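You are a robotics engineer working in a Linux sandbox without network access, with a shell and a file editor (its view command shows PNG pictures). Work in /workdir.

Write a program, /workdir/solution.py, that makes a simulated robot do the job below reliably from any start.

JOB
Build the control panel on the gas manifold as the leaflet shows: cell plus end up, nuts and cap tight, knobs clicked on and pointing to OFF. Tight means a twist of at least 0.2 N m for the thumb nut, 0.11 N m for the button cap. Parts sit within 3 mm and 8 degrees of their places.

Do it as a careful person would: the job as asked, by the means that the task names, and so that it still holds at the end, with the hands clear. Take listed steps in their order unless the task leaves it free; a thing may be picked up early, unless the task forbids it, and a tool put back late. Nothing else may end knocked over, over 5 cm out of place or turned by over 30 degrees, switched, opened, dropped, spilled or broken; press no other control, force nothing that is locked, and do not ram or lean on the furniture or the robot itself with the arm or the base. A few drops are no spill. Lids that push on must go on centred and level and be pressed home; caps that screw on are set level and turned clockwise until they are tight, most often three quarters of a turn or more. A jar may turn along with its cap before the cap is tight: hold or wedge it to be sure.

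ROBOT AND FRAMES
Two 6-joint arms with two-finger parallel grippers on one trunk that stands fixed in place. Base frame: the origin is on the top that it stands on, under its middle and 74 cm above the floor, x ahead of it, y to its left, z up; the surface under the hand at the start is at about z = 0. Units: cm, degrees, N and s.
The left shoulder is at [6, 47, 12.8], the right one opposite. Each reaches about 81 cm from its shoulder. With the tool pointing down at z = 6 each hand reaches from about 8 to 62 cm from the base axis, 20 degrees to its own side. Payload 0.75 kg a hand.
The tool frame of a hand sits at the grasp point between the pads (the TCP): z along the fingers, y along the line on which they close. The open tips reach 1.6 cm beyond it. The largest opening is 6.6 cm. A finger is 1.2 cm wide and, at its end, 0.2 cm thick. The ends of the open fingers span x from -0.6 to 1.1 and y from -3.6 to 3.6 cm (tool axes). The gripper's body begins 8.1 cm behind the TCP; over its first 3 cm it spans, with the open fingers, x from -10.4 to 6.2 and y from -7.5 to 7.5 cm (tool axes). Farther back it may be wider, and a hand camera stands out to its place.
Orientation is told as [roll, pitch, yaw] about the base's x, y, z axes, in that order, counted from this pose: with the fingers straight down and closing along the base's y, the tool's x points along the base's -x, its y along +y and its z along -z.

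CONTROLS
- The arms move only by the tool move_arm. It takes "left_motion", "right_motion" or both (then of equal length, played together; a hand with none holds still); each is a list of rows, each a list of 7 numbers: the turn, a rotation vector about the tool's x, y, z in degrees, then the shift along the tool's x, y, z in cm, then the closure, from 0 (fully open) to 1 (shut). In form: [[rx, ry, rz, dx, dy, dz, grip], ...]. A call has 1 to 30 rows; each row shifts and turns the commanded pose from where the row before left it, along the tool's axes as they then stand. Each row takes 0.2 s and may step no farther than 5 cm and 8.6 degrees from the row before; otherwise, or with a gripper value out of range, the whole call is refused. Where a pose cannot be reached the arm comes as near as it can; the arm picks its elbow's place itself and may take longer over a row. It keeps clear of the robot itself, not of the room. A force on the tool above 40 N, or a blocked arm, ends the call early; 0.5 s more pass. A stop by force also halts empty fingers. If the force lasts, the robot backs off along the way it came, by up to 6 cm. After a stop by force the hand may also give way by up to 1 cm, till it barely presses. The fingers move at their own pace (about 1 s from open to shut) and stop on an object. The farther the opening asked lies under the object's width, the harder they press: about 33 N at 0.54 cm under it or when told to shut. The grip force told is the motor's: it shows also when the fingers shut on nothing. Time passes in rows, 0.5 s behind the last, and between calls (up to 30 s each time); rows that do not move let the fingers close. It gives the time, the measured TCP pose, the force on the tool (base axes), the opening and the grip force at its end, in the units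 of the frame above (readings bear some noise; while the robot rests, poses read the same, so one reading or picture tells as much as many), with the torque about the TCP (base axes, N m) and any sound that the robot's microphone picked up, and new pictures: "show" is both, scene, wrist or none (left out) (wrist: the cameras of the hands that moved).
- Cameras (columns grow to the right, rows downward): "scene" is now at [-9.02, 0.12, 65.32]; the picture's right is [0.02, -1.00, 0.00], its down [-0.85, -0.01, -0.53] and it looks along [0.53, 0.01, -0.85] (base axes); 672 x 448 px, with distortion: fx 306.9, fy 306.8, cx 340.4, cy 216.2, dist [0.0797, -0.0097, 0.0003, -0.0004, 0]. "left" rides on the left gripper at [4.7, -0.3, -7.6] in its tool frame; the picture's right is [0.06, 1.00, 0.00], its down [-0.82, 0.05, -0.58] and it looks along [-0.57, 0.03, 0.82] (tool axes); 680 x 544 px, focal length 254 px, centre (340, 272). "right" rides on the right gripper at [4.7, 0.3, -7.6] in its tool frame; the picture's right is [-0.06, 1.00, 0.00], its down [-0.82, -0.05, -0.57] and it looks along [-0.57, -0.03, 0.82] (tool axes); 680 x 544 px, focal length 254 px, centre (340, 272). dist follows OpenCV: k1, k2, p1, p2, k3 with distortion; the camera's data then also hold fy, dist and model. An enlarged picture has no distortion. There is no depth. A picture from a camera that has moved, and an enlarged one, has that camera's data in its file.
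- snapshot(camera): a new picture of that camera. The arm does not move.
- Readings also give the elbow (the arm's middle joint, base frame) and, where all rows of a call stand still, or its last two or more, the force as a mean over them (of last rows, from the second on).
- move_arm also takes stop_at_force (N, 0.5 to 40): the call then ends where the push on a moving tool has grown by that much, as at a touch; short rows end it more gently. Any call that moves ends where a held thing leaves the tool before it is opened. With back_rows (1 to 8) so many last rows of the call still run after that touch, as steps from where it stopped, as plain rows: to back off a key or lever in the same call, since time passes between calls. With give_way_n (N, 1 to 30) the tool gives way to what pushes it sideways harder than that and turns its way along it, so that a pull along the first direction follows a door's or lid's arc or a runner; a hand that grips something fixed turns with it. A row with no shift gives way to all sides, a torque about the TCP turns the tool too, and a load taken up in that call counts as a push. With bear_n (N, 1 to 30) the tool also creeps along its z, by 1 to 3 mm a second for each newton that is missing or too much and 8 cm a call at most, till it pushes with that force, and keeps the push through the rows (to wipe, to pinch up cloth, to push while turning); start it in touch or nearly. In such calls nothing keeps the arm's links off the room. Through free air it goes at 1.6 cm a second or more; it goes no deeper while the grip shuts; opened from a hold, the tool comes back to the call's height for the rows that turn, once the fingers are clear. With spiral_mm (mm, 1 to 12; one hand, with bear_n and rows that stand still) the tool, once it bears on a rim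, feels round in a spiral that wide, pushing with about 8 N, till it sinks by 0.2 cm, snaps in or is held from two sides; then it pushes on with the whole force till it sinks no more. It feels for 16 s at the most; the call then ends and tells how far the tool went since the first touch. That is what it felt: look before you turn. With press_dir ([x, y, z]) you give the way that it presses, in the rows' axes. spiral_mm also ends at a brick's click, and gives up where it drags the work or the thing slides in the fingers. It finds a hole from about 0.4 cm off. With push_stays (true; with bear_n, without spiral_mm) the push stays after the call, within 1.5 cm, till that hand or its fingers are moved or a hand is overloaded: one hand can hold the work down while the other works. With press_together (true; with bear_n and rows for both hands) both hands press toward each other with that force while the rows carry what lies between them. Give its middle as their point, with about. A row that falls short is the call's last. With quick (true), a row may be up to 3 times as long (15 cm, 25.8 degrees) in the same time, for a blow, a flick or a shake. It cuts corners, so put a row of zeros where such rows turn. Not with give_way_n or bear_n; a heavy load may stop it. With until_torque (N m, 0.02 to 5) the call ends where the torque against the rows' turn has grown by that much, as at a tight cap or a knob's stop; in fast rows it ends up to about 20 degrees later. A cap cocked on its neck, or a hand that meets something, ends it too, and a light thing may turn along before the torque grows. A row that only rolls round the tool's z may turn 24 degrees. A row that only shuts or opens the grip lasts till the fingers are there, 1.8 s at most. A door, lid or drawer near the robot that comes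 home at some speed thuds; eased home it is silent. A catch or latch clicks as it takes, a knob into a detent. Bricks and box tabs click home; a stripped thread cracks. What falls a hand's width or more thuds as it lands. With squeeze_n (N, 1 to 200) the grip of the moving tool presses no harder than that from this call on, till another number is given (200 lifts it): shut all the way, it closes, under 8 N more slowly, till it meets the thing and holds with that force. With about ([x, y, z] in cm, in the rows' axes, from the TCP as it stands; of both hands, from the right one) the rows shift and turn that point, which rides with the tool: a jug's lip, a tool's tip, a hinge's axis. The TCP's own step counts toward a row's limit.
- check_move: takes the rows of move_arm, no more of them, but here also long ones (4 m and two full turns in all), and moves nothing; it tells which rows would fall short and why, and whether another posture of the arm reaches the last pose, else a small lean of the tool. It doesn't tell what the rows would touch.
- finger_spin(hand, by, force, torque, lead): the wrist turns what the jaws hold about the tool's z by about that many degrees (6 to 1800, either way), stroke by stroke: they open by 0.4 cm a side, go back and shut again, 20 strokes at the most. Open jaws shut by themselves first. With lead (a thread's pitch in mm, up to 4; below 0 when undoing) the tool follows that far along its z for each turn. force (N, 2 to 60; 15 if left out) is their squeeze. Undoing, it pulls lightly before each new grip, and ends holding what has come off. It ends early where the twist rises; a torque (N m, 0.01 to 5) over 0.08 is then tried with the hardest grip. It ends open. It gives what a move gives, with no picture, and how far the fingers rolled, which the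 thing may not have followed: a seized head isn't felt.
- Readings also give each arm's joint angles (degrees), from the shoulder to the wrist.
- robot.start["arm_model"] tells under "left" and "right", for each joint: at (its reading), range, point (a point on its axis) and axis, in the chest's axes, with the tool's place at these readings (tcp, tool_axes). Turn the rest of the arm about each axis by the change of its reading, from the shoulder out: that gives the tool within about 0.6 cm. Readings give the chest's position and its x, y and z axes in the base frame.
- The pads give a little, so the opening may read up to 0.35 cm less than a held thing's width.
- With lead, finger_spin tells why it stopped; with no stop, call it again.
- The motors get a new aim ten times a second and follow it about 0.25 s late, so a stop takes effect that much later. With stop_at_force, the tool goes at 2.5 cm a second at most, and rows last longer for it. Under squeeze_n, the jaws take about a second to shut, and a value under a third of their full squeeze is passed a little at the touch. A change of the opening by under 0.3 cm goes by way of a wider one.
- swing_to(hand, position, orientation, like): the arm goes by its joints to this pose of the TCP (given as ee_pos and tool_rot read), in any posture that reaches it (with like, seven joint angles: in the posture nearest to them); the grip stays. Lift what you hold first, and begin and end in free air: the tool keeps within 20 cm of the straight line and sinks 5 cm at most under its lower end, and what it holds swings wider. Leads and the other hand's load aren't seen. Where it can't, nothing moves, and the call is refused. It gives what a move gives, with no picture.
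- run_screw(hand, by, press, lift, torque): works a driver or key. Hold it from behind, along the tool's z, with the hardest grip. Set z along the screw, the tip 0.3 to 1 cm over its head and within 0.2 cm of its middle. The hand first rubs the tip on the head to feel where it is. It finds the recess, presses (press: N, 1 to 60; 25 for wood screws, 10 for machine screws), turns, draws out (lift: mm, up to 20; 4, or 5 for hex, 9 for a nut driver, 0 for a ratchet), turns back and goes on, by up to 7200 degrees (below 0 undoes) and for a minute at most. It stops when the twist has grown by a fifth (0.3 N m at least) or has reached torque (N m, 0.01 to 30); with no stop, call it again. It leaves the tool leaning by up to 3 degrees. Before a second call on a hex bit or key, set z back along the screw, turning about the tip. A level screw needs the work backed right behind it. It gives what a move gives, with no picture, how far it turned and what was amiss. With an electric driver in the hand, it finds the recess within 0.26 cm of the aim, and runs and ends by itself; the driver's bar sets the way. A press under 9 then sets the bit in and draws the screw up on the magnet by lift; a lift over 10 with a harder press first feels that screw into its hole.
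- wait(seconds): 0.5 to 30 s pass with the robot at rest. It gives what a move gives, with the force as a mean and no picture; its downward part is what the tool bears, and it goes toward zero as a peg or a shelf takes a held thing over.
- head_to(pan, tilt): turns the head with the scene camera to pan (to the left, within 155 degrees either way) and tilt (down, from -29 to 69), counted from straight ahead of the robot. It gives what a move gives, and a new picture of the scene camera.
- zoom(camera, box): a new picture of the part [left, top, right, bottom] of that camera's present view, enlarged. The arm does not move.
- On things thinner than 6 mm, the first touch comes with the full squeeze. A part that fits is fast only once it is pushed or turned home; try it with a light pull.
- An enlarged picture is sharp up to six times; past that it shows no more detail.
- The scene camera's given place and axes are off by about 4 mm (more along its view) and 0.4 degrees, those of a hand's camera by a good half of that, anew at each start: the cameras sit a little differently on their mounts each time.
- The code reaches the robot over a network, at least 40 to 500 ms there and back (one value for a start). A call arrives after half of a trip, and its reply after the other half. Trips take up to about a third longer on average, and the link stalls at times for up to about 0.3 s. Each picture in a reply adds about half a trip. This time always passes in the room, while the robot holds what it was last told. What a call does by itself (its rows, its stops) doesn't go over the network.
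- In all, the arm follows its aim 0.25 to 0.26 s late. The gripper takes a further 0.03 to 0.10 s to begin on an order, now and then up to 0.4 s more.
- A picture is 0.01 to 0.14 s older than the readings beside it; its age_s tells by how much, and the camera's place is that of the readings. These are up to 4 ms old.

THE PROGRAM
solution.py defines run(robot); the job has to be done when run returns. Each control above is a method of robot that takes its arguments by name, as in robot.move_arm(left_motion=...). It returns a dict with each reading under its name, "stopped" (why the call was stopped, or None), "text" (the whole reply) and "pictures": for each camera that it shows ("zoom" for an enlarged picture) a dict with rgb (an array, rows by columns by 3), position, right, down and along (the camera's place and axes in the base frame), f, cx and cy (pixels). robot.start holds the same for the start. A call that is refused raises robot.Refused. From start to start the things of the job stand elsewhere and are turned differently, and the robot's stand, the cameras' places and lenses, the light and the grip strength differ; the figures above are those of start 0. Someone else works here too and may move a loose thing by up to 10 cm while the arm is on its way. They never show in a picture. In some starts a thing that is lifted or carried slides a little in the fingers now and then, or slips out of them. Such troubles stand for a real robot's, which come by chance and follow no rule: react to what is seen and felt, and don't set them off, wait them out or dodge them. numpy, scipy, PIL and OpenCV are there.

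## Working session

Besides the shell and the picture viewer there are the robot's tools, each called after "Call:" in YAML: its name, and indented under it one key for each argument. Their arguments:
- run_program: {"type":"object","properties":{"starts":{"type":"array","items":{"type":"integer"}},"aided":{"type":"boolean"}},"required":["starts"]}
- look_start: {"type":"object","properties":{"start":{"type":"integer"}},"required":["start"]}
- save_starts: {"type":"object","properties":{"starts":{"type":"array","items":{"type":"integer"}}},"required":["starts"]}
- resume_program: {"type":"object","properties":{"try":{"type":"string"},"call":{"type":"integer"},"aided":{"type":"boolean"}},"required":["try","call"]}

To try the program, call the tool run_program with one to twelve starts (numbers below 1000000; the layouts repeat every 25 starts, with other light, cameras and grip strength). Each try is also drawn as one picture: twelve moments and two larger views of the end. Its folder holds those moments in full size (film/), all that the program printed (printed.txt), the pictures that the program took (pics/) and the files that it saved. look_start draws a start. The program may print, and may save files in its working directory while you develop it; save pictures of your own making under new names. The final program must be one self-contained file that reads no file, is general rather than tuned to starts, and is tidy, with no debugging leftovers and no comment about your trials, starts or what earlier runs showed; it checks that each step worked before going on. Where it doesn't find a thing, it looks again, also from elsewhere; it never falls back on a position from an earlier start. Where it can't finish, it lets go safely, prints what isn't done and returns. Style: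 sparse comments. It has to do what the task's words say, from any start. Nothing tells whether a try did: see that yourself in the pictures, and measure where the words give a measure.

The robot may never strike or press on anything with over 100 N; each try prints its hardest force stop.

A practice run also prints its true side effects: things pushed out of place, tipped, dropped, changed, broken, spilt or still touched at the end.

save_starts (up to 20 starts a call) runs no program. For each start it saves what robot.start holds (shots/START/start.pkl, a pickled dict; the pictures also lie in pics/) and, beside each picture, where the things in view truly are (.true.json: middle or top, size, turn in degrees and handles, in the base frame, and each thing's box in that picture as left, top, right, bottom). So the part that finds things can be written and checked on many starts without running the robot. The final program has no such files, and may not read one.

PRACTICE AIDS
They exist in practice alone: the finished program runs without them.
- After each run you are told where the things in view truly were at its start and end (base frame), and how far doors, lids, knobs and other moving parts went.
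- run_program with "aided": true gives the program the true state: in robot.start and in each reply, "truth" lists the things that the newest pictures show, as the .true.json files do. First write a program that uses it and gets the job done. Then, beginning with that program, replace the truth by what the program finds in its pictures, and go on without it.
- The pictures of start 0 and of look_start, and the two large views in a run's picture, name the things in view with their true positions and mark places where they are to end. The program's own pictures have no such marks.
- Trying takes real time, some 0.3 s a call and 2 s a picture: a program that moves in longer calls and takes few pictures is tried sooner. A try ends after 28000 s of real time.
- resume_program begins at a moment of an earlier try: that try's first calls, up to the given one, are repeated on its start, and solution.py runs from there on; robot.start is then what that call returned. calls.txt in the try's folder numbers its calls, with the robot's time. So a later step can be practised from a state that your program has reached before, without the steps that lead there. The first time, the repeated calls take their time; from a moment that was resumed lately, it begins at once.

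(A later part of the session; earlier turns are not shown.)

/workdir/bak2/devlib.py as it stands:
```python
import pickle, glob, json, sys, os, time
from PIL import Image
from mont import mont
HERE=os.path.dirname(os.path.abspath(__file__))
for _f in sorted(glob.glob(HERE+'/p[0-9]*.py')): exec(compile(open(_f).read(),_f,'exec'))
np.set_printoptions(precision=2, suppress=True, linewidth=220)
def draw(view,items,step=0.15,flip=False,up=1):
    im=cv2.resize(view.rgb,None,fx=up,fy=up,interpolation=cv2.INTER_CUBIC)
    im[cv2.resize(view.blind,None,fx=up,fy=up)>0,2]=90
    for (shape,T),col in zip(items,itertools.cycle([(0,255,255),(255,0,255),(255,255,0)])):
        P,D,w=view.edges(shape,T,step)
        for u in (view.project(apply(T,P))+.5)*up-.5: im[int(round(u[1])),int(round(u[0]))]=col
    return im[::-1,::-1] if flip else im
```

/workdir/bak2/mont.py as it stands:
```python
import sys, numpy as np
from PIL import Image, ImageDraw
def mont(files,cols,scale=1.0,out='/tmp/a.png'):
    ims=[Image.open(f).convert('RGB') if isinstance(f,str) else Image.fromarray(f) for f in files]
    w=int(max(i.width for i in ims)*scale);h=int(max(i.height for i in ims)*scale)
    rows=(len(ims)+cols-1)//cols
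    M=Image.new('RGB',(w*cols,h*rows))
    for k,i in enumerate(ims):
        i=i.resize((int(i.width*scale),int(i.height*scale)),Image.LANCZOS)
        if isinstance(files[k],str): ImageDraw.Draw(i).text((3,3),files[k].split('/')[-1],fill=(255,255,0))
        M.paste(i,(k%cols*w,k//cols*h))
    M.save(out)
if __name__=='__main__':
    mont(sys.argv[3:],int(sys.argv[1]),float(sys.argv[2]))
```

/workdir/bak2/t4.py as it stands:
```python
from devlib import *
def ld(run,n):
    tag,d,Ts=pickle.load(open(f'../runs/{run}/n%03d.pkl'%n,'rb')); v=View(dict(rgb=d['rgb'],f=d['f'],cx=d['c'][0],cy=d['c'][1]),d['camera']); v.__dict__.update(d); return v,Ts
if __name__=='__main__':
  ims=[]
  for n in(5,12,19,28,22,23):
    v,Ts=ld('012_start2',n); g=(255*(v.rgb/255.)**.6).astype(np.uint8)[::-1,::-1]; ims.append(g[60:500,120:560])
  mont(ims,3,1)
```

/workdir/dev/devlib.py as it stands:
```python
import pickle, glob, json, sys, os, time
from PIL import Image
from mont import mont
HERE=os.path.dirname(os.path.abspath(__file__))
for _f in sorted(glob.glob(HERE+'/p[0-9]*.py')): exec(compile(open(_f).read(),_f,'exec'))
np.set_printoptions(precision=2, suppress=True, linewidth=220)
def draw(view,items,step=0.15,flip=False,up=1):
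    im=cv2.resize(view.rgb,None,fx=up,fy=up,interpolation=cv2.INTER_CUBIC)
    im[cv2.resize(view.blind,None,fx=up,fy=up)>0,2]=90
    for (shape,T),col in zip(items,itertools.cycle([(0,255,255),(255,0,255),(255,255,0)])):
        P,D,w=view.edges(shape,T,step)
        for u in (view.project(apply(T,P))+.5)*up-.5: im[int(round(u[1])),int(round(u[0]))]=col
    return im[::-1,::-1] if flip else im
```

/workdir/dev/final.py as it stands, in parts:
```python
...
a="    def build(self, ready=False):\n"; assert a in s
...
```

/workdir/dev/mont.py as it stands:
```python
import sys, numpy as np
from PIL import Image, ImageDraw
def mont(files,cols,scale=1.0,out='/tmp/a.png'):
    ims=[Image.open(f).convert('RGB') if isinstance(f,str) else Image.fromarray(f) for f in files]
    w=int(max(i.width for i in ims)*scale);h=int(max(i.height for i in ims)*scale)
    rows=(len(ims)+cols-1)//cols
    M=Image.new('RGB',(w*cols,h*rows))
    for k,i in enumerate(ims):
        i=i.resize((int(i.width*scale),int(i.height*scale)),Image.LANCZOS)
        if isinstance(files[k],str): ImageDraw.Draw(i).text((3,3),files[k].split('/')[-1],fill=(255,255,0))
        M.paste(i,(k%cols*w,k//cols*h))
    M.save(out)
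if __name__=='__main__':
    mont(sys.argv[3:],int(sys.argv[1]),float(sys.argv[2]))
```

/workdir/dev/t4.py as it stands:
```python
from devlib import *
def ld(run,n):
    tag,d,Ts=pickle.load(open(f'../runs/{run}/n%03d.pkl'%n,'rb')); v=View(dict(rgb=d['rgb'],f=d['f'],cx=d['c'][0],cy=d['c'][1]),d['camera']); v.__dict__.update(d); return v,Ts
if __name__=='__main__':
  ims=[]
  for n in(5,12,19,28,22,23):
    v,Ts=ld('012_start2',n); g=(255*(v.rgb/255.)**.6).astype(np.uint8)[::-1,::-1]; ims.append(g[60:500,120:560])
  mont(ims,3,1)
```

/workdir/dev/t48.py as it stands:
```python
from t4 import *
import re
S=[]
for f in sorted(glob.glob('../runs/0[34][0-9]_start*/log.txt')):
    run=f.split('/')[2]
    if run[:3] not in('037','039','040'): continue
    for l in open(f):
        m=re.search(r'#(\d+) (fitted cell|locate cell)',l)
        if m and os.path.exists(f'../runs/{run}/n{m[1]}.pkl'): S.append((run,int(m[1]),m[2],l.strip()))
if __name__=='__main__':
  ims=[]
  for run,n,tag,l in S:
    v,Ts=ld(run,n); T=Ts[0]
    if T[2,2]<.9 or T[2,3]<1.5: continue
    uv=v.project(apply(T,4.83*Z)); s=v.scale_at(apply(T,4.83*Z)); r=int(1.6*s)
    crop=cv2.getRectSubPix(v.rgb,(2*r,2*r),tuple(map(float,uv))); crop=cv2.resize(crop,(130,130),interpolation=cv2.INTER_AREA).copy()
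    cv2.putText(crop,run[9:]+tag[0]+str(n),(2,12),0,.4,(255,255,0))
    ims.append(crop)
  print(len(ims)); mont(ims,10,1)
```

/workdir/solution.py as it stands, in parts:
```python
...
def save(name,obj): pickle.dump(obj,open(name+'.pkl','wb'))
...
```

View /tmp/a.png

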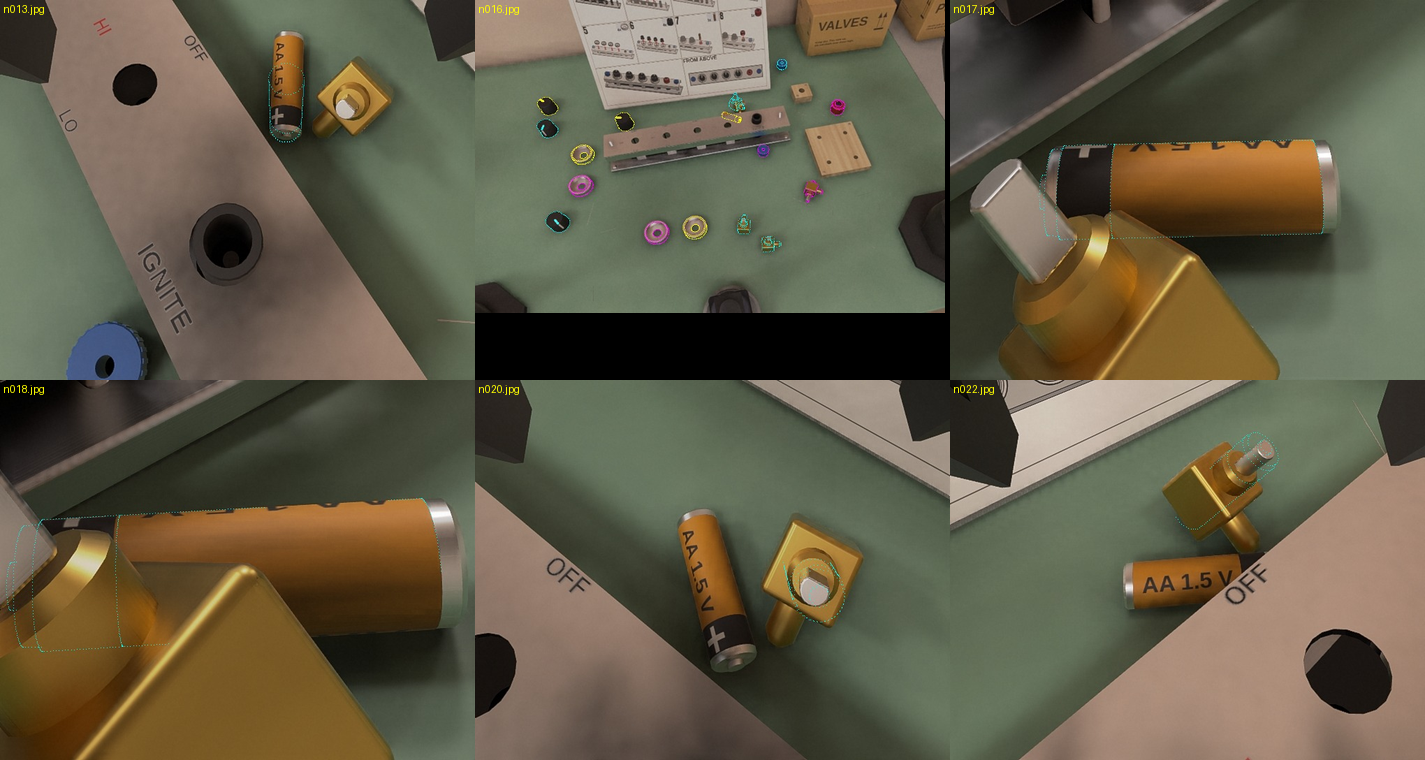

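```bash
cd /workdir/dev && sed -i "s/not in('037','039','040')/not in('041',)/; s/(fitted cell|locate cell)/(fitted cell)/" t48.py && python3 t48.py && python3 - <<'EOF'
from PIL import Image
im=Image.open('/tmp/a.png'); im.resize((im.width*3//2//1,im.height*3//2)).save('/tmp/a.png')
EOF
python3 final.py; cd .. && python3 -c "import solution" && wc -l solution.py && awk 'length>130' solution.py | wc -l; grep -n "note\|log(" solution.py; diff dev/solution_038.txt solution.py; python3 -m pyflakes solution.py 2>&1 | head
```

```text
11
used once: ['run']
attrs never read: set()
edges {'step', 'eye'}
edges {'eye'}
2072 lines; longest 130 over 130: 0
2071 solution.py
0
552:            r, g, b = cv2.split(np.log((cv2.GaussianBlur(self.rgb.astype(np.float32), (0, 0), 1) + 4) / self.mat))
443c443
<          Step(CAP, [(TUBE, 5.65)], 2.2, 1.3, 0.75, 6, 1e4, thread=(0.11, 4)))
---
>          Step(CAP, [(TUBE, 5.65)], 2.2, 1.3, 0.45, 6, 1e4, thread=(0.11, 4)))
953a954,957
>     def comes_off(self):
>         """Pulls lightly on what the hand grips, and tells whether it came along."""
>         return not self.follow(self.path([self.raised(self.tool, 1.5)], 2), stop_at_force=14)
> 
1077a1082,1089
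> def fills_tube(view, T):
>     """Whether a cell at T shows its bright top in the tube's mouth; an empty mouth is darker than its rim."""
>     circle = turn(np.outer(np.arange(0, 360, 10), Z)) @ X
>     top, rim = (np.median(view.sample(view.tones[..., 0], apply(T, radius * circle + height * Z)))
>                 for radius, height in ((0.42, 4.83), (0.92, 4.2)))
>     return top > 1.4 * rim
> 
> 
1200,1201c1212,1214
<             colour = 0.4 if placed and kind is CELL else np.mean([agreement(view, kind, fit.T) for view in views])
<             thing.score = fit.share + colour + 0.1 * placed
---
>             colour = [fills_tube(view, fit.T) - 0.5 if placed and kind is CELL else agreement(view, kind, fit.T)
>                       for view in views]
>             thing.score = fit.share + np.mean(colour) + 0.1 * placed
1924c1937
<         for stroke in range(2 * strokes):
---
>         for stroke in range(3 * strokes):
1936c1949
<         if borne < 0.12 and arm.holds(arm.grasp):
---
>         if borne < 0.12 and arm.holds(arm.grasp) and arm.comes_off():
1956c1969
<         down = miss[2] < (0.7 if arm.clicked or kind in (NUT, CAP) else 0.4)
---
>         down = miss[2] < (0.7 if arm.clicked or kind in (NUT, CELL, CAP) else 0.4)
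1958c1971,1972
<         return fit.share > 0.55 and norm(miss[:2]) < 0.3 and down and square
---
>         shows = fit.share > 0.55 and (kind is not CELL or fills_tube(view, fit.T))
>         return shows and norm(miss[:2]) < 0.3 and down and square
python3.13: No module named pyflakes
```

View /tmp/a.png

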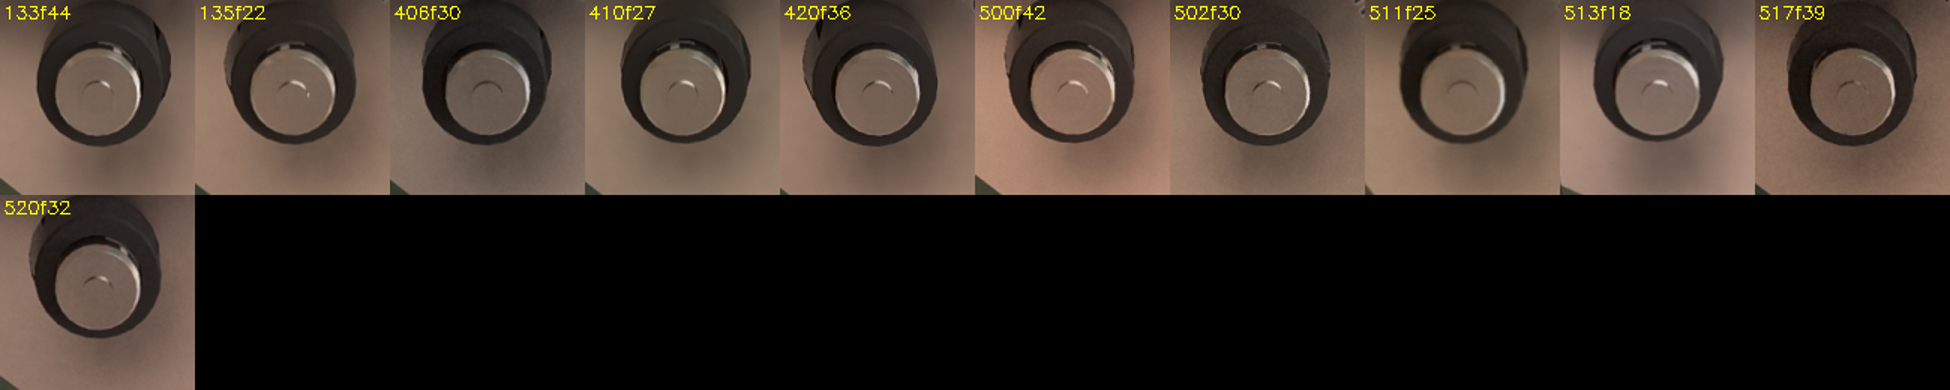

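```bash
cd /workdir && cp solution.py dev/solution_042.txt && rm -rf __pycache__; df -h /workdir | tail -1
```

```text
/dev/vda        252G   57G   25G  70% /
```

Call:
run_program:
  starts: [600,601,602,605,607,608,609,610,612,614,615,616]

```text
start 600: the program ran to its end; ended at 1660 s after 1009 calls; force stops 0; side effects: none; picture: runs/042_start600/film.png
truly, at the start (base frame, cm): panel fascia middle [14.6, -3.3, 0.9], turned -97.0 degrees; gas valve middle [29.7, -10.2, 2.6], turned 29.0 degrees; dial ring middle [48.1, -1.5, 0.6], turned -49.0 degrees; gas valve middle [45.7, -28.6, 2.6], turned -113.0 degrees; dial ring middle [28.7, 38.8, 0.6], turned 140.0 degrees; gas valve middle [48.4, -10.0, 2.6], turned -171.0 degrees; dial ring middle [59.1, 33.2, 0.6], turned -121.0 degrees; gas valve middle [42.1, -38.2, 2.6], turned -78.0 degrees; dial ring middle [17.1, 22.0, 0.6], turned 159.0 degrees; igniter cell middle [52.5, -39.4, 2.5], turned 121.0 degrees; valve knob middle [48.1, 19.9, 1.3], turned -12.0 degrees; valve knob middle [45.3, 45.2, 1.3], turned -44.0 degrees; valve knob middle [46.7, 33.0, 1.3], turned 67.0 degrees; valve knob middle [35.0, 26.2, 1.3], turned -170.0 degrees; thumb nut middle [48.4, -16.6, 0.9], turned 50.0 degrees; thumb nut middle [30.5, -44.3, 0.9], turned -135.0 degrees
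truly, at the end (base frame, cm): panel fascia middle [40.2, -0.1, 4.5], turned -90.0 degrees; gas valve middle [41.0, 13.5, 4.7], turned -90.0 degrees; dial ring middle [40.3, -6.8, 6.0], turned -166.0 degrees; gas valve middle [41.0, -0.1, 4.7], turned -90.0 degrees; dial ring middle [40.2, 13.6, 6.0], turned 110.0 degrees; dial ring middle [40.2, 0.0, 6.0], turned -90.0 degrees; dial ring middle [40.3, 6.8, 6.0], turned -171.0 degrees; valve knob middle [40.3, 6.8, 7.3], turned -89.0 degrees; valve knob middle [40.3, 13.5, 7.3], turned -90.0 degrees; valve knob middle [40.3, -6.9, 7.3], turned -88.0 degrees; valve knob middle [40.3, -0.1, 7.3], turned -90.0 degrees; thumb nut middle [40.2, 18.5, 6.3], turned -161.0 degrees; thumb nut middle [40.2, -18.9, 6.3], turned -32.0 degrees; button cap middle [40.2, -13.5, 7.0], turned -65.0 degrees
The panel is built.

start 601: the program ran to its end; ended at 1679 s after 976 calls; force stops 0; side effects: none; picture: runs/042_start601/film.png
truly, at the start (base frame, cm): panel fascia middle [11.2, 14.5, 0.9], turned -84.0 degrees; gas valve middle [45.8, -12.5, 2.6], turned -96.0 degrees; dial ring middle [48.7, 38.7, 0.6], turned -172.0 degrees; gas valve middle [47.4, -37.0, 2.6], turned 30.0 degrees; dial ring middle [41.1, 39.9, 0.6], turned 180.0 degrees; gas valve middle [38.8, 2.8, 2.6], turned 31.0 degrees; dial ring middle [39.2, 48.2, 0.6], turned -28.0 degrees; gas valve middle [22.7, 5.2, 2.6], turned 177.0 degrees; dial ring middle [41.8, 28.7, 0.6], turned 117.0 degrees; igniter cell middle [46.7, 8.9, 2.5], turned 91.0 degrees; valve knob middle [20.5, 13.4, 1.3], turned 55.0 degrees; valve knob middle [31.9, 37.2, 1.3], turned 122.0 degrees; valve knob middle [26.2, 48.2, 1.3], turned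 118.0 degrees; valve knob middle [59.9, 37.8, 1.3], turned 39.0 degrees; thumb nut middle [13.3, -10.9, 0.9], turned -174.0 degrees; thumb nut middle [51.2, -29.2, 0.9], turned -163.0 degrees
truly, at the end (base frame, cm): panel fascia middle [35.3, 4.7, 4.5], turned -90.0 degrees; gas valve middle [35.9, 11.7, 4.7], turned -90.0 degrees; dial ring middle [35.2, 18.5, 6.0], turned 157.0 degrees; dial ring middle [35.1, -1.9, 6.0], turned 149.0 degrees; gas valve middle [35.9, -1.9, 4.7], turned -90.0 degrees; dial ring middle [35.2, 4.8, 6.0], turned -90.0 degrees; gas valve middle [35.9, 18.5, 4.7], turned -90.0 degrees; dial ring middle [35.2, 11.6, 6.0], turned 56.0 degrees; igniter cell middle [35.2, -8.4, 4.7], turned 28.0 degrees; valve knob middle [35.2, 4.9, 7.3], turned -88.0 degrees; valve knob middle [35.2, 18.5, 7.3], turned -90.0 degrees; valve knob middle [35.2, -1.9, 7.3], turned -89.0 degrees; valve knob middle [35.2, 11.7, 7.3], turned -89.0 degrees; thumb nut middle [35.2, 23.5, 6.3], turned -56.0 degrees; thumb nut middle [35.2, -13.9, 6.3], turned -167.0 degrees; button cap middle [35.2, -8.5, 7.0], turned -131.0 degrees
The panel is built.

start 602: the program ran to its end; ended at 1387 s after 948 calls; force stops 0; side effects: none; picture: runs/042_start602/film.png
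truly, at the start (base frame, cm): panel fascia middle [17.9, 4.8, 0.9], turned -90.0 degrees; gas valve middle [40.4, 11.3, 2.6], turned 53.0 degrees; dial ring middle [39.5, 26.1, 0.6], turned -177.0 degrees; gas valve middle [6.5, -29.3, 2.6], turned -166.0 degrees; dial ring middle [19.0, 43.7, 0.6], turned 134.0 degrees; gas valve middle [24.6, -15.1, 2.6], turned 45.0 degrees; dial ring middle [3.3, 24.9, 0.6], turned 11.0 degrees; gas valve middle [8.4, -16.1, 2.6], turned 171.0 degrees; dial ring middle [44.1, 35.3, 0.6], turned 57.0 degrees; igniter cell middle [32.6, -27.8, 2.5], turned 88.0 degrees; valve knob middle [9.4, 16.2, 1.3], turned 158.0 degrees; valve knob middle [21.9, 52.3, 1.3], turned -128.0 degrees; valve knob middle [32.7, 33.8, 1.3], turned 83.0 degrees; valve knob middle [24.7, 18.1, 1.3], turned -12.0 degrees; thumb nut middle [41.0, -5.8, 0.9], turned -71.0 degrees; thumb nut middle [30.2, -39.5, 0.9], turned 11.0 degrees
truly, at the end (base frame, cm): panel fascia middle [30.2, 4.9, 4.5], turned -90.0 degrees; gas valve middle [30.9, 5.0, 4.7], turned -91.0 degrees; dial ring middle [30.2, 11.7, 6.0], turned 153.0 degrees; dial ring middle [30.3, 18.5, 6.0], turned 103.0 degrees; gas valve middle [30.9, 18.5, 4.7], turned -90.0 degrees; dial ring middle [30.3, 5.0, 6.0], turned 45.0 degrees; dial ring middle [30.2, -1.8, 6.0], turned -3.0 degrees; igniter cell middle [30.2, -8.4, 4.7], turned 116.0 degrees; valve knob middle [30.2, 11.7, 7.3], turned -89.0 degrees; valve knob middle [30.2, 18.5, 7.3], turned -90.0 degrees; valve knob middle [30.2, 5.0, 7.3], turned -90.0 degrees; valve knob middle [30.3, -1.9, 7.3], turned -89.0 degrees; thumb nut middle [30.2, 23.5, 6.3], turned 71.0 degrees; thumb nut middle [30.2, -13.9, 6.3],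 turned 149.0 degrees; button cap middle [30.2, -8.5, 7.0], turned 52.0 degrees; valves carton middle [60.2, -39.2, 6.0], turned -91.0 degrees
The panel is built.

start 605: the program ran to its end; ended at 1403 s after 991 calls; force stops 0; side effects: none; picture: runs/042_start605/film.png
truly, at the start (base frame, cm): panel fascia middle [20.8, -6.3, 0.9], turned -95.0 degrees; gas valve middle [21.0, -49.0, 1.2], turned 175.0 degrees; dial ring middle [8.2, 13.5, 0.6], turned 89.0 degrees; gas valve middle [39.3, -30.6, 2.6], turned 8.0 degrees; dial ring middle [35.1, 32.2, 0.6], turned -148.0 degrees; gas valve middle [45.2, -38.7, 2.6], turned 134.0 degrees; dial ring middle [25.6, 38.6, 0.6], turned -141.0 degrees; gas valve middle [54.5, -39.9, 2.6], turned -62.0 degrees; dial ring middle [49.5, 25.9, 0.6], turned 118.0 degrees; igniter cell middle [45.1, 4.3, 2.5], turned 133.0 degrees; valve knob middle [27.9, 27.6, 1.3], turned 179.0 degrees; valve knob middle [52.4, 34.0, 1.3], turned -5.0 degrees; valve knob middle [15.8, 25.7, 1.3], turned 81.0 degrees; valve knob middle [34.8, 23.6, 1.3], turned -152.0 degrees; thumb nut middle [15.7, -37.4, 0.9], turned -100.0 degrees; thumb nut middle [43.3, -6.0, 0.9], turned 129.0 degrees
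truly, at the end (base frame, cm): panel fascia middle [35.1, -5.1, 4.5], turned -90.0 degrees; dial ring middle [35.2, -5.0, 6.0], turned 65.0 degrees; dial ring middle [35.1, 8.7, 6.0], turned -178.0 degrees; dial ring middle [35.2, 1.8, 6.0], turned -167.0 degrees; dial ring middle [35.2, -11.9, 6.0], turned -180.0 degrees; igniter cell middle [35.2, -18.5, 4.7], turned 69.0 degrees; valve knob middle [35.2, -11.9, 7.3], turned -89.0 degrees; valve knob middle [35.3, 1.8, 7.3], turned -89.0 degrees; valve knob middle [35.2, -5.0, 7.3], turned -91.0 degrees; valve knob middle [35.2, 8.6, 7.3], turned -89.0 degrees; thumb nut middle [35.2, 13.5, 6.3], turned 67.0 degrees; thumb nut middle [35.2, -23.9, 6.3], turned -118.0 degrees; button cap middle [35.2, -18.5, 7.0], turned -32.0 degrees; valves carton middle [65.2, -49.2, 6.0], turned -91.0 degrees
Setback: the thumb nut is not where it was.
The panel is built.

start 607: the program ran to its end; ended at 1717 s after 1008 calls; force stops 0; side effects: none; picture: runs/042_start607/film.png
truly, at the start (base frame, cm): panel fascia middle [17.5, -1.4, 0.9], turned -82.0 degrees; gas valve middle [47.9, 0.5, 2.6], turned 115.0 degrees; dial ring middle [51.2, 47.9, 0.6], turned -135.0 degrees; gas valve middle [30.3, -5.4, 2.6], turned 11.0 degrees; dial ring middle [57.9, 21.9, 0.6], turned 40.0 degrees; gas valve middle [30.1, -41.8, 2.6], turned 136.0 degrees; dial ring middle [17.7, 26.8, 0.6], turned -134.0 degrees; gas valve middle [49.2, -18.4, 2.6], turned -85.0 degrees; dial ring middle [29.3, 21.0, 0.6], turned -115.0 degrees; igniter cell middle [36.0, 3.6, 2.5], turned 110.0 degrees; valve knob middle [36.0, 31.8, 1.3], turned 18.0 degrees; valve knob middle [19.4, 36.7, 1.3], turned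 22.0 degrees; valve knob middle [51.2, 30.8, 1.3], turned -124.0 degrees; valve knob middle [28.1, 33.1, 1.3], turned -51.0 degrees; thumb nut middle [39.5, -43.2, 0.9], turned 70.0 degrees; thumb nut middle [28.7, -12.7, 0.9], turned -18.0 degrees
truly, at the end (base frame, cm): panel fascia middle [40.3, -0.1, 4.5], turned -90.0 degrees; dial ring middle [40.2, -6.8, 6.0], turned -106.0 degrees; gas valve middle [40.9, 6.7, 4.7], turned -91.0 degrees; dial ring middle [40.3, 0.0, 6.0], turned 10.0 degrees; dial ring middle [40.3, 6.8, 6.0], turned -132.0 degrees; gas valve middle [41.0, 13.5, 4.7], turned -90.0 degrees; dial ring middle [40.3, 13.5, 6.0], turned -118.0 degrees; igniter cell middle [40.2, -13.4, 4.7], turned 134.0 degrees; valve knob middle [40.3, 13.5, 7.3], turned -88.0 degrees; valve knob middle [40.2, -6.9, 7.3], turned -89.0 degrees; valve knob middle [40.3, -0.1, 7.3], turned -89.0 degrees; valve knob middle [40.2, 6.7, 7.3], turned -90.0 degrees; thumb nut middle [40.2, 18.5, 6.3], turned -109.0 degrees; thumb nut middle [40.2, -18.9, 6.3], turned 79.0 degrees; button cap middle [40.2, -13.5, 7.0], turned -16.0 degrees
The panel is built.

start 608: the program ran to its end; ended at 1438 s after 948 calls; force stops 0; side effects: none; picture: runs/042_start608/film.png
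truly, at the start (base frame, cm): panel fascia middle [27.9, -0.2, 0.9], turned -90.0 degrees; gas valve middle [17.4, -5.7, 2.6], turned -104.0 degrees; dial ring middle [19.3, 4.3, 0.6], turned 3.0 degrees; gas valve middle [49.0, -10.7, 2.6], turned 134.0 degrees; dial ring middle [34.5, 27.2, 0.6], turned 154.0 degrees; gas valve middle [11.9, -10.0, 2.6], turned 170.0 degrees; dial ring middle [19.9, 12.0, 0.6], turned 76.0 degrees; gas valve middle [21.7, -21.8, 1.2], turned 24.0 degrees; dial ring middle [42.9, 26.8, 0.6], turned -28.0 degrees; igniter cell middle [37.2, -41.6, 2.5], turned -19.0 degrees; valve knob middle [59.3, 35.2, 1.3], turned -46.0 degrees; valve knob middle [52.1, 34.9, 1.3], turned 76.0 degrees; valve knob middle [50.2, 16.9, 1.3], turned -12.0 degrees; valve knob middle [26.4, 31.5, 1.3], turned 123.0 degrees; thumb nut middle [34.8, -13.8, 0.9], turned -116.0 degrees; thumb nut middle [61.3, -25.1, 0.9], turned 168.0 degrees
truly, at the end (base frame, cm): panel fascia middle [40.1, -0.2, 4.5], turned -90.0 degrees; dial ring middle [40.1, 6.8, 6.0], turned 31.0 degrees; dial ring middle [40.2, -0.1, 6.0], turned 124.0 degrees; dial ring middle [40.1, 13.6, 6.0], turned 104.0 degrees; dial ring middle [40.2, -6.9, 6.0], turned 32.0 degrees; valve knob middle [40.2, 6.7, 7.3], turned -89.0 degrees; valve knob middle [40.3, -6.9, 7.3], turned -89.0 degrees; valve knob middle [40.2, 13.5, 7.3], turned -89.0 degrees; valve knob middle [40.2, -0.1, 7.3], turned -91.0 degrees; thumb nut middle [40.2, 18.5, 6.3], turned 65.0 degrees; thumb nut middle [40.2, -18.9, 6.3], turned 133.0 degrees; button cap middle [40.2, -13.5, 7.0], turned -81.0 degrees
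The panel is built.

start 609: the program ran to its end; ended at 1879 s after 1147 calls; force stops 0; side effects: none; picture: runs/042_start609/film.png
truly, at the start (base frame, cm): panel fascia middle [14.0, -5.7, 0.9], turned 91.0 degrees; gas valve middle [23.8, -21.0, 2.6], turned 18.0 degrees; dial ring middle [29.9, 18.6, 0.6], turned 133.0 degrees; gas valve middle [55.6, -35.5, 2.6], turned -96.0 degrees; dial ring middle [31.8, 35.3, 0.6], turned -107.0 degrees; gas valve middle [47.6, -11.6, 2.6], turned -70.0 degrees; dial ring middle [62.9, 37.1, 0.6], turned -109.0 degrees; gas valve middle [55.8, -40.4, 2.6], turned 85.0 degrees; dial ring middle [48.3, 25.4, 0.6], turned 67.0 degrees; igniter cell middle [49.3, -16.9, 2.5], turned -11.0 degrees; valve knob middle [50.7, 1.0, 1.3], turned 85.0 degrees; valve knob middle [47.2, 7.7, 1.3], turned -165.0 degrees; valve knob middle [37.5, 24.8, 1.3], turned -4.0 degrees; valve knob middle [43.9, 43.1, 1.3], turned 120.0 degrees; thumb nut middle [28.4, -1.7, 0.9], turned -16.0 degrees; thumb nut middle [27.7, -10.9, 0.9], turned 142.0 degrees
truly, at the end (base frame, cm): panel fascia middle [40.3, -0.2, 4.5], turned -90.0 degrees; gas valve middle [41.0, -0.1, 4.7], turned -90.0 degrees; dial ring middle [40.3, 6.8, 6.0], turned 138.0 degrees; dial ring middle [40.2, 13.6, 6.0], turned -136.0 degrees; dial ring middle [40.3, -6.9, 6.0], turned 102.0 degrees; dial ring middle [40.3, -0.1, 6.0], turned 39.0 degrees; valve knob middle [40.3, -6.9, 7.3], turned -90.0 degrees; valve knob middle [40.3, 13.6, 7.3], turned -90.0 degrees; valve knob middle [40.3, 6.7, 7.3], turned -88.0 degrees; valve knob middle [40.3, -0.1, 7.3], turned -90.0 degrees; thumb nut middle [40.2, 18.5, 6.3], turned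 107.0 degrees; thumb nut middle [40.2, -18.9, 6.3], turned -130.0 degrees; button cap middle [40.2, -13.5, 7.0], turned 25.0 degrees
Setback: stopped in row 10 (right hand): the held thing left the tool; the commanded pose is now the measured one.
Setback: stopped in row 12 (right hand): the held thing left the tool; the commanded pose is now the measured one.
Setback: stopped in row 8 (left hand): the held thing left the tool; the commanded pose is now the measured one.
Setback: stopped in row 11 (right hand): the held thing left the tool; the commanded pose is now the measured one.
The panel is built.

start 610: the program ran to its end; ended at 1523 s after 1048 calls; force stops 0; side effects: none; picture: runs/042_start610/film.png
truly, at the start (base frame, cm): panel fascia middle [23.8, 1.9, 0.9], turned -86.0 degrees; gas valve middle [32.5, -41.0, 2.6], turned -165.0 degrees; dial ring middle [16.6, 33.7, 0.6], turned 95.0 degrees; gas valve middle [22.5, -39.1, 2.6], turned 175.0 degrees; dial ring middle [43.8, 32.3, 0.6], turned -89.0 degrees; gas valve middle [15.0, -19.3, 2.6], turned -67.0 degrees; dial ring middle [46.9, 1.4, 0.6], turned 172.0 degrees; gas valve middle [37.8, -40.2, 2.6], turned -78.0 degrees; dial ring middle [24.7, 27.4, 0.6], turned -130.0 degrees; igniter cell middle [34.0, -18.8, 2.5], turned 26.0 degrees; valve knob middle [49.0, 19.0, 1.3], turned 124.0 degrees; valve knob middle [29.4, 38.9, 1.3], turned -165.0 degrees; valve knob middle [50.8, 42.4, 1.3], turned -22.0 degrees; valve knob middle [56.9, 30.1, 1.3], turned 120.0 degrees; thumb nut middle [47.9, -12.4, 0.9], turned 90.0 degrees; thumb nut middle [48.3, -34.2, 0.9], turned 151.0 degrees
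truly, at the end (base frame, cm): panel fascia middle [40.3, -0.1, 4.5], turned -90.0 degrees; dial ring middle [40.2, 6.8, 6.0], turned 2.0 degrees; dial ring middle [40.3, -6.9, 6.0], turned 31.0 degrees; dial ring middle [40.1, 13.5, 6.0], turned 140.0 degrees; dial ring middle [40.2, 0.0, 6.0], turned -101.0 degrees; igniter cell middle [40.2, -13.5, 4.7], turned 67.0 degrees; valve knob middle [40.2, 13.5, 7.3], turned -90.0 degrees; valve knob middle [40.3, 6.7, 7.3], turned -90.0 degrees; valve knob middle [40.2, -6.9, 7.3], turned -88.0 degrees; valve knob middle [40.2, -0.1, 7.3], turned -90.0 degrees; thumb nut middle [40.2, 18.5, 6.3], turned -93.0 degrees; thumb nut middle [40.2, -18.9, 6.3], turned -92.0 degrees; button cap middle [40.2, -13.5, 7.0], turned 41.0 degrees
The panel is built.

start 612: the program ran to its end; ended at 1643 s after 947 calls; force stops 0; side effects: none; picture: runs/042_start612/film.png
truly, at the start (base frame, cm): panel fascia middle [13.7, 5.2, 0.9], turned -88.0 degrees; gas valve middle [42.7, -30.7, 2.6], turned -64.0 degrees; dial ring middle [44.2, 38.2, 0.6], turned -149.0 degrees; gas valve middle [25.7, 1.5, 2.6], turned -48.0 degrees; dial ring middle [18.4, 42.1, 0.6], turned 79.0 degrees; gas valve middle [43.9, -0.7, 2.6], turned -164.0 degrees; dial ring middle [60.8, 36.0, 0.6], turned 118.0 degrees; gas valve middle [5.1, -26.3, 2.6], turned 101.0 degrees; dial ring middle [24.1, 34.3, 0.6], turned -133.0 degrees; igniter cell middle [12.4, -21.0, 2.5], turned 59.0 degrees; valve knob middle [59.8, 47.3, 1.3], turned -48.0 degrees; valve knob middle [45.9, 23.4, 1.3], turned 105.0 degrees; valve knob middle [46.4, 8.7, 1.3], turned 127.0 degrees; valve knob middle [26.0, 46.9, 1.3], turned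 96.0 degrees; thumb nut middle [39.6, -41.7, 0.9], turned -4.0 degrees; thumb nut middle [49.0, -32.7, 0.9], turned 95.0 degrees
truly, at the end (base frame, cm): panel fascia middle [35.2, 4.8, 4.5], turned -90.0 degrees; dial ring middle [35.2, -1.9, 6.0], turned 154.0 degrees; gas valve middle [35.9, 11.7, 4.7], turned -90.0 degrees; dial ring middle [35.2, 18.4, 6.0], turned -5.0 degrees; dial ring middle [35.2, 11.7, 6.0], turned 118.0 degrees; dial ring middle [35.3, 4.9, 6.0], turned -164.0 degrees; valve knob middle [35.2, 4.9, 7.3], turned -88.0 degrees; valve knob middle [35.3, -1.9, 7.3], turned -88.0 degrees; valve knob middle [35.2, 18.5, 7.3], turned -90.0 degrees; valve knob middle [35.2, 11.7, 7.3], turned -88.0 degrees; thumb nut middle [35.2, -13.9, 6.3], turned 114.0 degrees; thumb nut middle [35.2, 23.5, 6.3], turned -116.0 degrees; button cap middle [35.2, -8.5, 7.0], turned -124.0 degrees; valves carton middle [65.2, -39.2, 6.0], turned -91.0 degrees
The panel is built.

start 614: the program ran to its end; ended at 1431 s after 983 calls; force stops 0; side effects: none; picture: runs/042_start614/film.png
truly, at the start (base frame, cm): panel fascia middle [22.1, 4.7, 0.9], turned -90.0 degrees; gas valve middle [16.0, -31.8, 2.6], turned -135.0 degrees; dial ring middle [11.6, 20.2, 0.6], turned 95.0 degrees; gas valve middle [42.6, -16.6, 2.6], turned 10.0 degrees; dial ring middle [49.6, 31.4, 0.6], turned -9.0 degrees; gas valve middle [8.8, -10.5, 2.6], turned -93.0 degrees; dial ring middle [17.7, 32.9, 0.6], turned -145.0 degrees; gas valve middle [39.4, -28.9, 2.6], turned 45.0 degrees; dial ring middle [41.3, 53.0, 0.6], turned 149.0 degrees; igniter cell middle [47.1, -0.6, 2.5], turned -164.0 degrees; valve knob middle [26.5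, 45.7, 1.3], turned -173.0 degrees; valve knob middle [42.7, 21.9, 1.3], turned -18.0 degrees; valve knob middle [42.2, 10.4, 1.3], turned 76.0 degrees; valve knob middle [40.2, 37.8, 1.3], turned 116.0 degrees; thumb nut middle [45.1, -5.7, 0.9], turned 99.0 degrees; thumb nut middle [27.1, -42.5, 0.9], turned -140.0 degrees
truly, at the end (base frame, cm): panel fascia middle [35.2, 4.8, 4.5], turned -90.0 degrees; dial ring middle [35.3, 11.7, 6.0], turned 123.0 degrees; gas valve middle [36.0, 4.9, 4.7], turned -89.0 degrees; dial ring middle [35.3, 4.9, 6.0], turned -69.0 degrees; dial ring middle [35.3, 18.5, 6.0], turned -144.0 degrees; dial ring middle [35.2, -1.9, 6.0], turned 88.0 degrees; valve knob middle [35.2, 18.5, 7.3], turned -91.0 degrees; valve knob middle [35.3, 4.9, 7.3], turned -88.0 degrees; valve knob middle [35.3, 11.7, 7.3], turned -90.0 degrees; valve knob middle [35.3, -1.9, 7.3], turned -89.0 degrees; thumb nut middle [35.2, -13.9, 6.3], turned -172.0 degrees; thumb nut middle [35.2, 23.5, 6.3], turned 69.0 degrees; button cap middle [35.2, -8.5, 7.0], turned 11.0 degrees; valves carton middle [65.2, -39.2, 6.0], turned -91.0 degrees
The panel is built.

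start 615: the program ran to its end; ended at 1569 s after 966 calls; force stops 0; side effects: none; picture: runs/042_start615/film.png
truly, at the start (base frame, cm): panel fascia middle [23.2, -6.9, 0.9], turned -103.0 degrees; gas valve middle [48.6, -7.3, 2.6], turned 106.0 degrees; dial ring middle [66.2, 22.7, 0.6], turned 42.0 degrees; gas valve middle [26.6, -42.7, 2.6], turned -49.0 degrees; dial ring middle [7.9, 33.2, 0.6], turned -115.0 degrees; gas valve middle [43.2, -32.4, 2.6], turned 74.0 degrees; dial ring middle [41.3, 36.6, 0.6], turned 176.0 degrees; gas valve middle [62.6, -32.9, 2.6], turned -52.0 degrees; dial ring middle [23.8, 20.2, 0.6], turned 35.0 degrees; igniter cell middle [13.0, -29.6, 2.5], turned 50.0 degrees; valve knob middle [51.7, 1.9, 1.3], turned 67.0 degrees; valve knob middle [50.1, 10.4, 1.3], turned 106.0 degrees; valve knob middle [27.3, 38.4, 1.3], turned -23.0 degrees; valve knob middle [38.8, 26.8, 1.3], turned -169.0 degrees; thumb nut middle [39.7, -46.7, 0.9], turned 180.0 degrees; thumb nut middle [50.1, -20.5, 0.9], turned -77.0 degrees
truly, at the end (base frame, cm): panel fascia middle [40.2, -5.1, 4.5], turned -90.0 degrees; dial ring middle [40.2, -5.0, 6.0], turned 11.0 degrees; dial ring middle [40.2, 8.6, 6.0], turned -146.0 degrees; dial ring middle [40.3, -11.9, 6.0], turned -95.0 degrees; dial ring middle [40.2, 1.8, 6.0], turned 35.0 degrees; valve knob middle [40.3, -11.8, 7.3], turned -91.0 degrees; valve knob middle [40.2, 1.7, 7.3], turned -88.0 degrees; valve knob middle [40.2, 8.6, 7.3], turned -88.0 degrees; valve knob middle [40.2, -5.1, 7.3], turned -89.0 degrees; thumb nut middle [40.2, -23.9, 6.3], turned -125.0 degrees; thumb nut middle [40.2, 13.5, 6.3], turned 71.0 degrees; button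 cap middle [40.2, -18.5, 7.0], turned -106.0 degrees
The panel is built.

start 616: the program ran to its end; ended at 1451 s after 1009 calls; force stops 0; side effects: none; picture: runs/042_start616/film.png
truly, at the start (base frame, cm): panel fascia middle [29.4, 3.3, 0.9], turned -98.0 degrees; gas valve middle [48.3, -15.0, 2.6], turned 116.0 degrees; dial ring middle [9.0, 24.5, 0.6], turned -16.0 degrees; gas valve middle [13.5, -23.1, 2.6], turned -114.0 degrees; dial ring middle [32.7, 39.9, 0.6], turned 53.0 degrees; gas valve middle [67.7, -23.7, 2.6], turned 179.0 degrees; dial ring middle [63.1, 31.7, 0.6], turned -104.0 degrees; gas valve middle [46.5, -39.9, 2.6], turned -30.0 degrees; dial ring middle [18.0, 26.2, 0.6], turned -58.0 degrees; igniter cell middle [34.3, -40.7, 2.5], turned 70.0 degrees; valve knob middle [45.1, 37.4, 1.3], turned -100.0 degrees; valve knob middle [17.2, 16.1, 1.3], turned 46.0 degrees; valve knob middle [51.4, 26.5, 1.3], turned -137.0 degrees; valve knob middle [48.6, 3.7, 1.3], turned -23.0 degrees; thumb nut middle [20.1, -33.1, 0.9], turned 164.0 degrees; thumb nut middle [48.5, -7.5, 0.9], turned 157.0 degrees
truly, at the end (base frame, cm): panel fascia middle [40.3, -0.1, 4.5], turned -90.0 degrees; dial ring middle [40.3, 13.5, 6.0], turned 14.0 degrees; dial ring middle [40.3, -0.1, 6.0], turned -7.0 degrees; dial ring middle [40.3, -6.9, 6.0], turned -134.0 degrees; gas valve middle [40.9, -6.9, 4.7], turned -90.0 degrees; dial ring middle [40.3, 6.7, 6.0], turned -55.0 degrees; valve knob middle [40.3, 13.5, 7.3], turned -90.0 degrees; valve knob middle [40.3, -0.1, 7.3], turned -89.0 degrees; valve knob middle [40.3, 6.7, 7.3], turned -90.0 degrees; valve knob middle [40.2, -6.9, 7.3], turned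 -89.0 degrees; thumb nut middle [40.2, 18.5, 6.3], turned -68.0 degrees; thumb nut middle [40.2, -18.9, 6.3], turned -95.0 degrees; button cap middle [40.2, -13.5, 7.0], turned -91.0 degrees
Setback: the grip missed the valve.
Setback: the knob is not where it was.
The panel is built.
```

```bash
cd /workdir/dev; ls ../runs/042_start600 ../runs/042_start600/film; ls ../runs/042_start600/pics | tail -12; tail -8 ../runs/042_start600/calls.txt | cut -c1-200; cat t47.py
```

```text
../runs/042_start600:
calls.txt
film
film.png
pics
printed.txt
solution.py

../runs/042_start600/film:
00_0s.png
01_45s.png
02_86s.png
03_171s.png
04_267s.png
05_414s.png
06_573s.png
07_795s.png
08_981s.png
09_1209s.png
10_1413s.png
11_1660s.png
970_zoom.json
970_zoom.png
972_zoom.json
972_zoom.png
979_zoom.json
979_zoom.png
982_zoom.json
982_zoom.png
995_zoom.json
995_zoom.png
998_zoom.json
998_zoom.png
1002 1646.8 s move_arm
1003 1648.0 s move_arm
1004 1650.0 s move_arm
1005 1650.3 s zoom
1006 1652.1 s move_arm
1007 1654.3 s move_arm
1008 1655.3 s swing_to
1009 1660.3 s move_arm
from devlib import *
def pic(p):
    d=json.load(open(p+'.json')); d['rgb']=np.array(Image.open(p+'.png').convert('RGB')); return d
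print({k:v for k,v in json.load(open('../runs/038_start21/pics/1249_zoom.json')).items()})
ims=[]
for s,(mx,my) in {20:(40.2,-0.2),21:(35.2,4.8),22:(40.2,-0.2),311:(35.2,4.8)}.items():
    f=sorted(glob.glob(f'../runs/038_start{s}/pics/*_zoom.png'),key=lambda f:int(f.split('/')[-1].split('_')[0]))[-1][:-4]
    d=pic(f)
    v=View(dict(rgb=d['rgb'],f=d['f'],cx=d['cx'],cy=d['cy'],**{k:np.array(d[k]) for k in('position','right','down','along')}))
    site=STEPS[-1].places[0]
    asm=Shape((Shape(MANIFOLD,*[(st.kind.shape,T) for st in STEPS[1:5] for T in st.places]),inv(site)))
    guess=flat_pose(mx,my)@site
    c=search(v,CAP.shape,grid(guess,[3,3,0,0,0,0],[0.1]*6),3,0.15)[0]
    v.cover=[(CAP.shape,c)]
    st=search(v,asm,grid(c,[0.4,0.4,0.6,0,0,6],[0.1,0.1,0.3,1,1,1.5]),3,0.15)[0]
    fit=refine([v],asm,st,[0.5,0.5,1,4,4,4],8,0.12)
    v.cover=[]
    fs=[settle(v,CAP,shifted(fit.T,h*Z),[0.1,0.1,0.5,1,1,0.01],0.25) for h in(0,0.3,0.6)]
    b=max(fs,key=lambda f:f.share)
    print(s,round(fit.share,2),round(b.share,2),(inv(fit.T)@b.T)[:3,3])
    ims.append(draw(v,[(asm,fit.T),(CAP.shape,b.T)]))
mont(ims,4,0.55)
```

View /workdir/runs/042_start609/film.png

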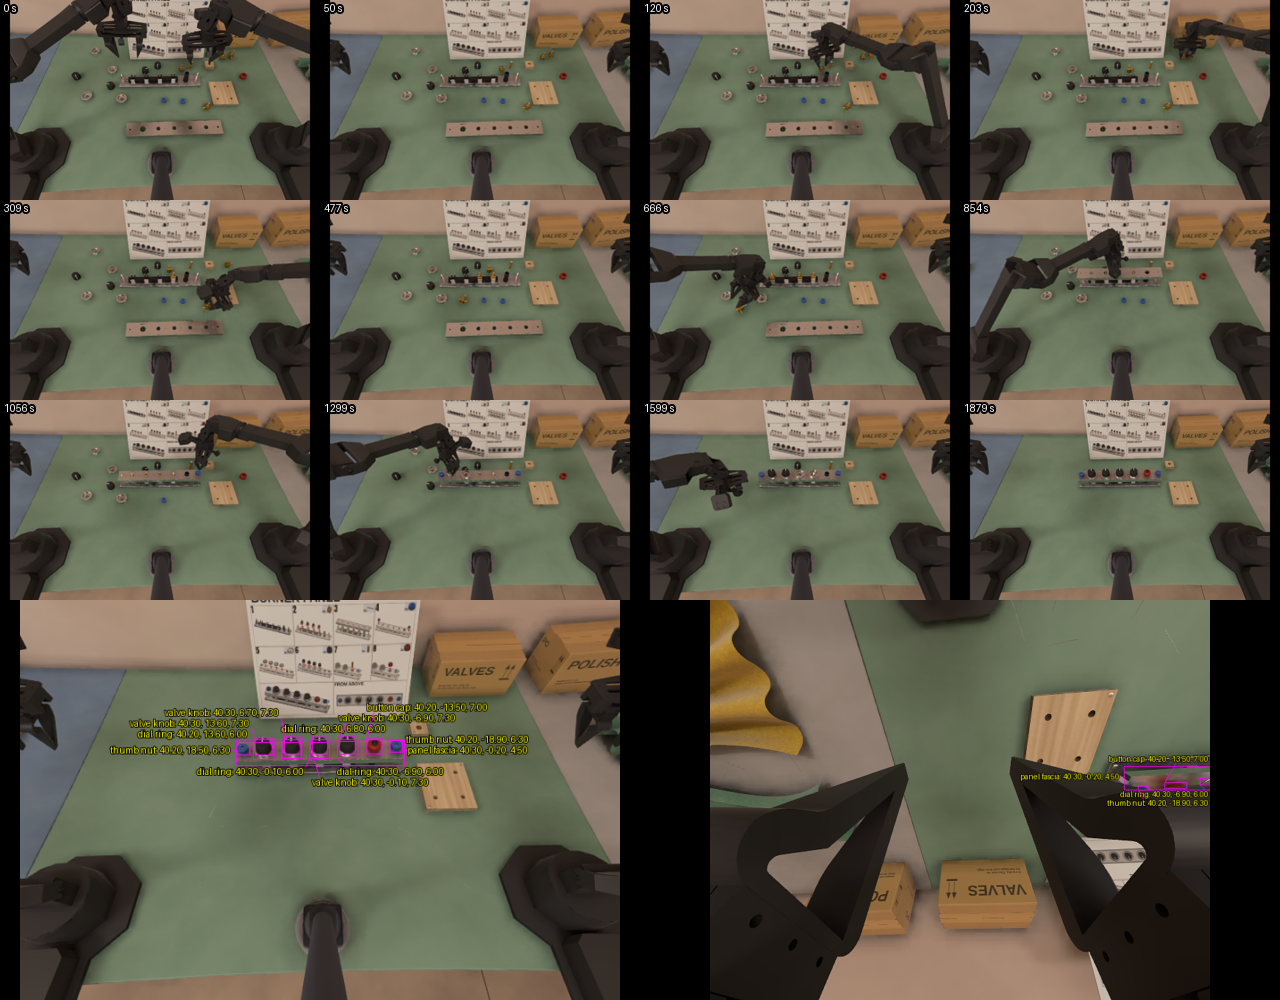

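```bash
cd /workdir/dev && cat > t51.py <<'EOF'
from devlib import *
ims,ends=[],[]
for d in sorted(glob.glob(f'../runs/{sys.argv[1]}_start*')):
    fs=sorted(glob.glob(d+'/pics/*_zoom.png'),key=lambda f:int(f.split('/')[-1].split('_')[0]))
    def red(f):
        a=np.array(Image.open(f).convert('RGB')).astype(float)+4
        return ((a[...,0]>2.3*a[...,1])&(a[...,1]<1.5*a[...,2])&(a[...,0]>45)).mean()
    k=len(fs)-7
    while red(fs[k])>0.04 or red(fs[k+1])<0.04: k-=1
    a=np.array(Image.open(fs[k]).convert('RGB')); h,w=a.shape[:2]; a=cv2.resize(a[h//2-190:h//2+190,w//2-190:w//2+190],(250,250),interpolation=cv2.INTER_AREA)
    cv2.putText(a,d[-3:],(3,16),0,.6,(255,255,0),2); ims.append(a)
    e=np.array(Image.open(sorted(glob.glob(d+'/film/*'))[-1]).convert('RGB')); e=cv2.resize(e,(500,333),interpolation=cv2.INTER_AREA); cv2.putText(e,d[-3:],(3,16),0,.6,(255,255,0),2); ends.append(e)
mont(ims,6,1); os.replace('/tmp/a.png','/tmp/b.png'); mont(ends,4,1)
EOF
python3 t51.py 042
```

```text
(no output)
```

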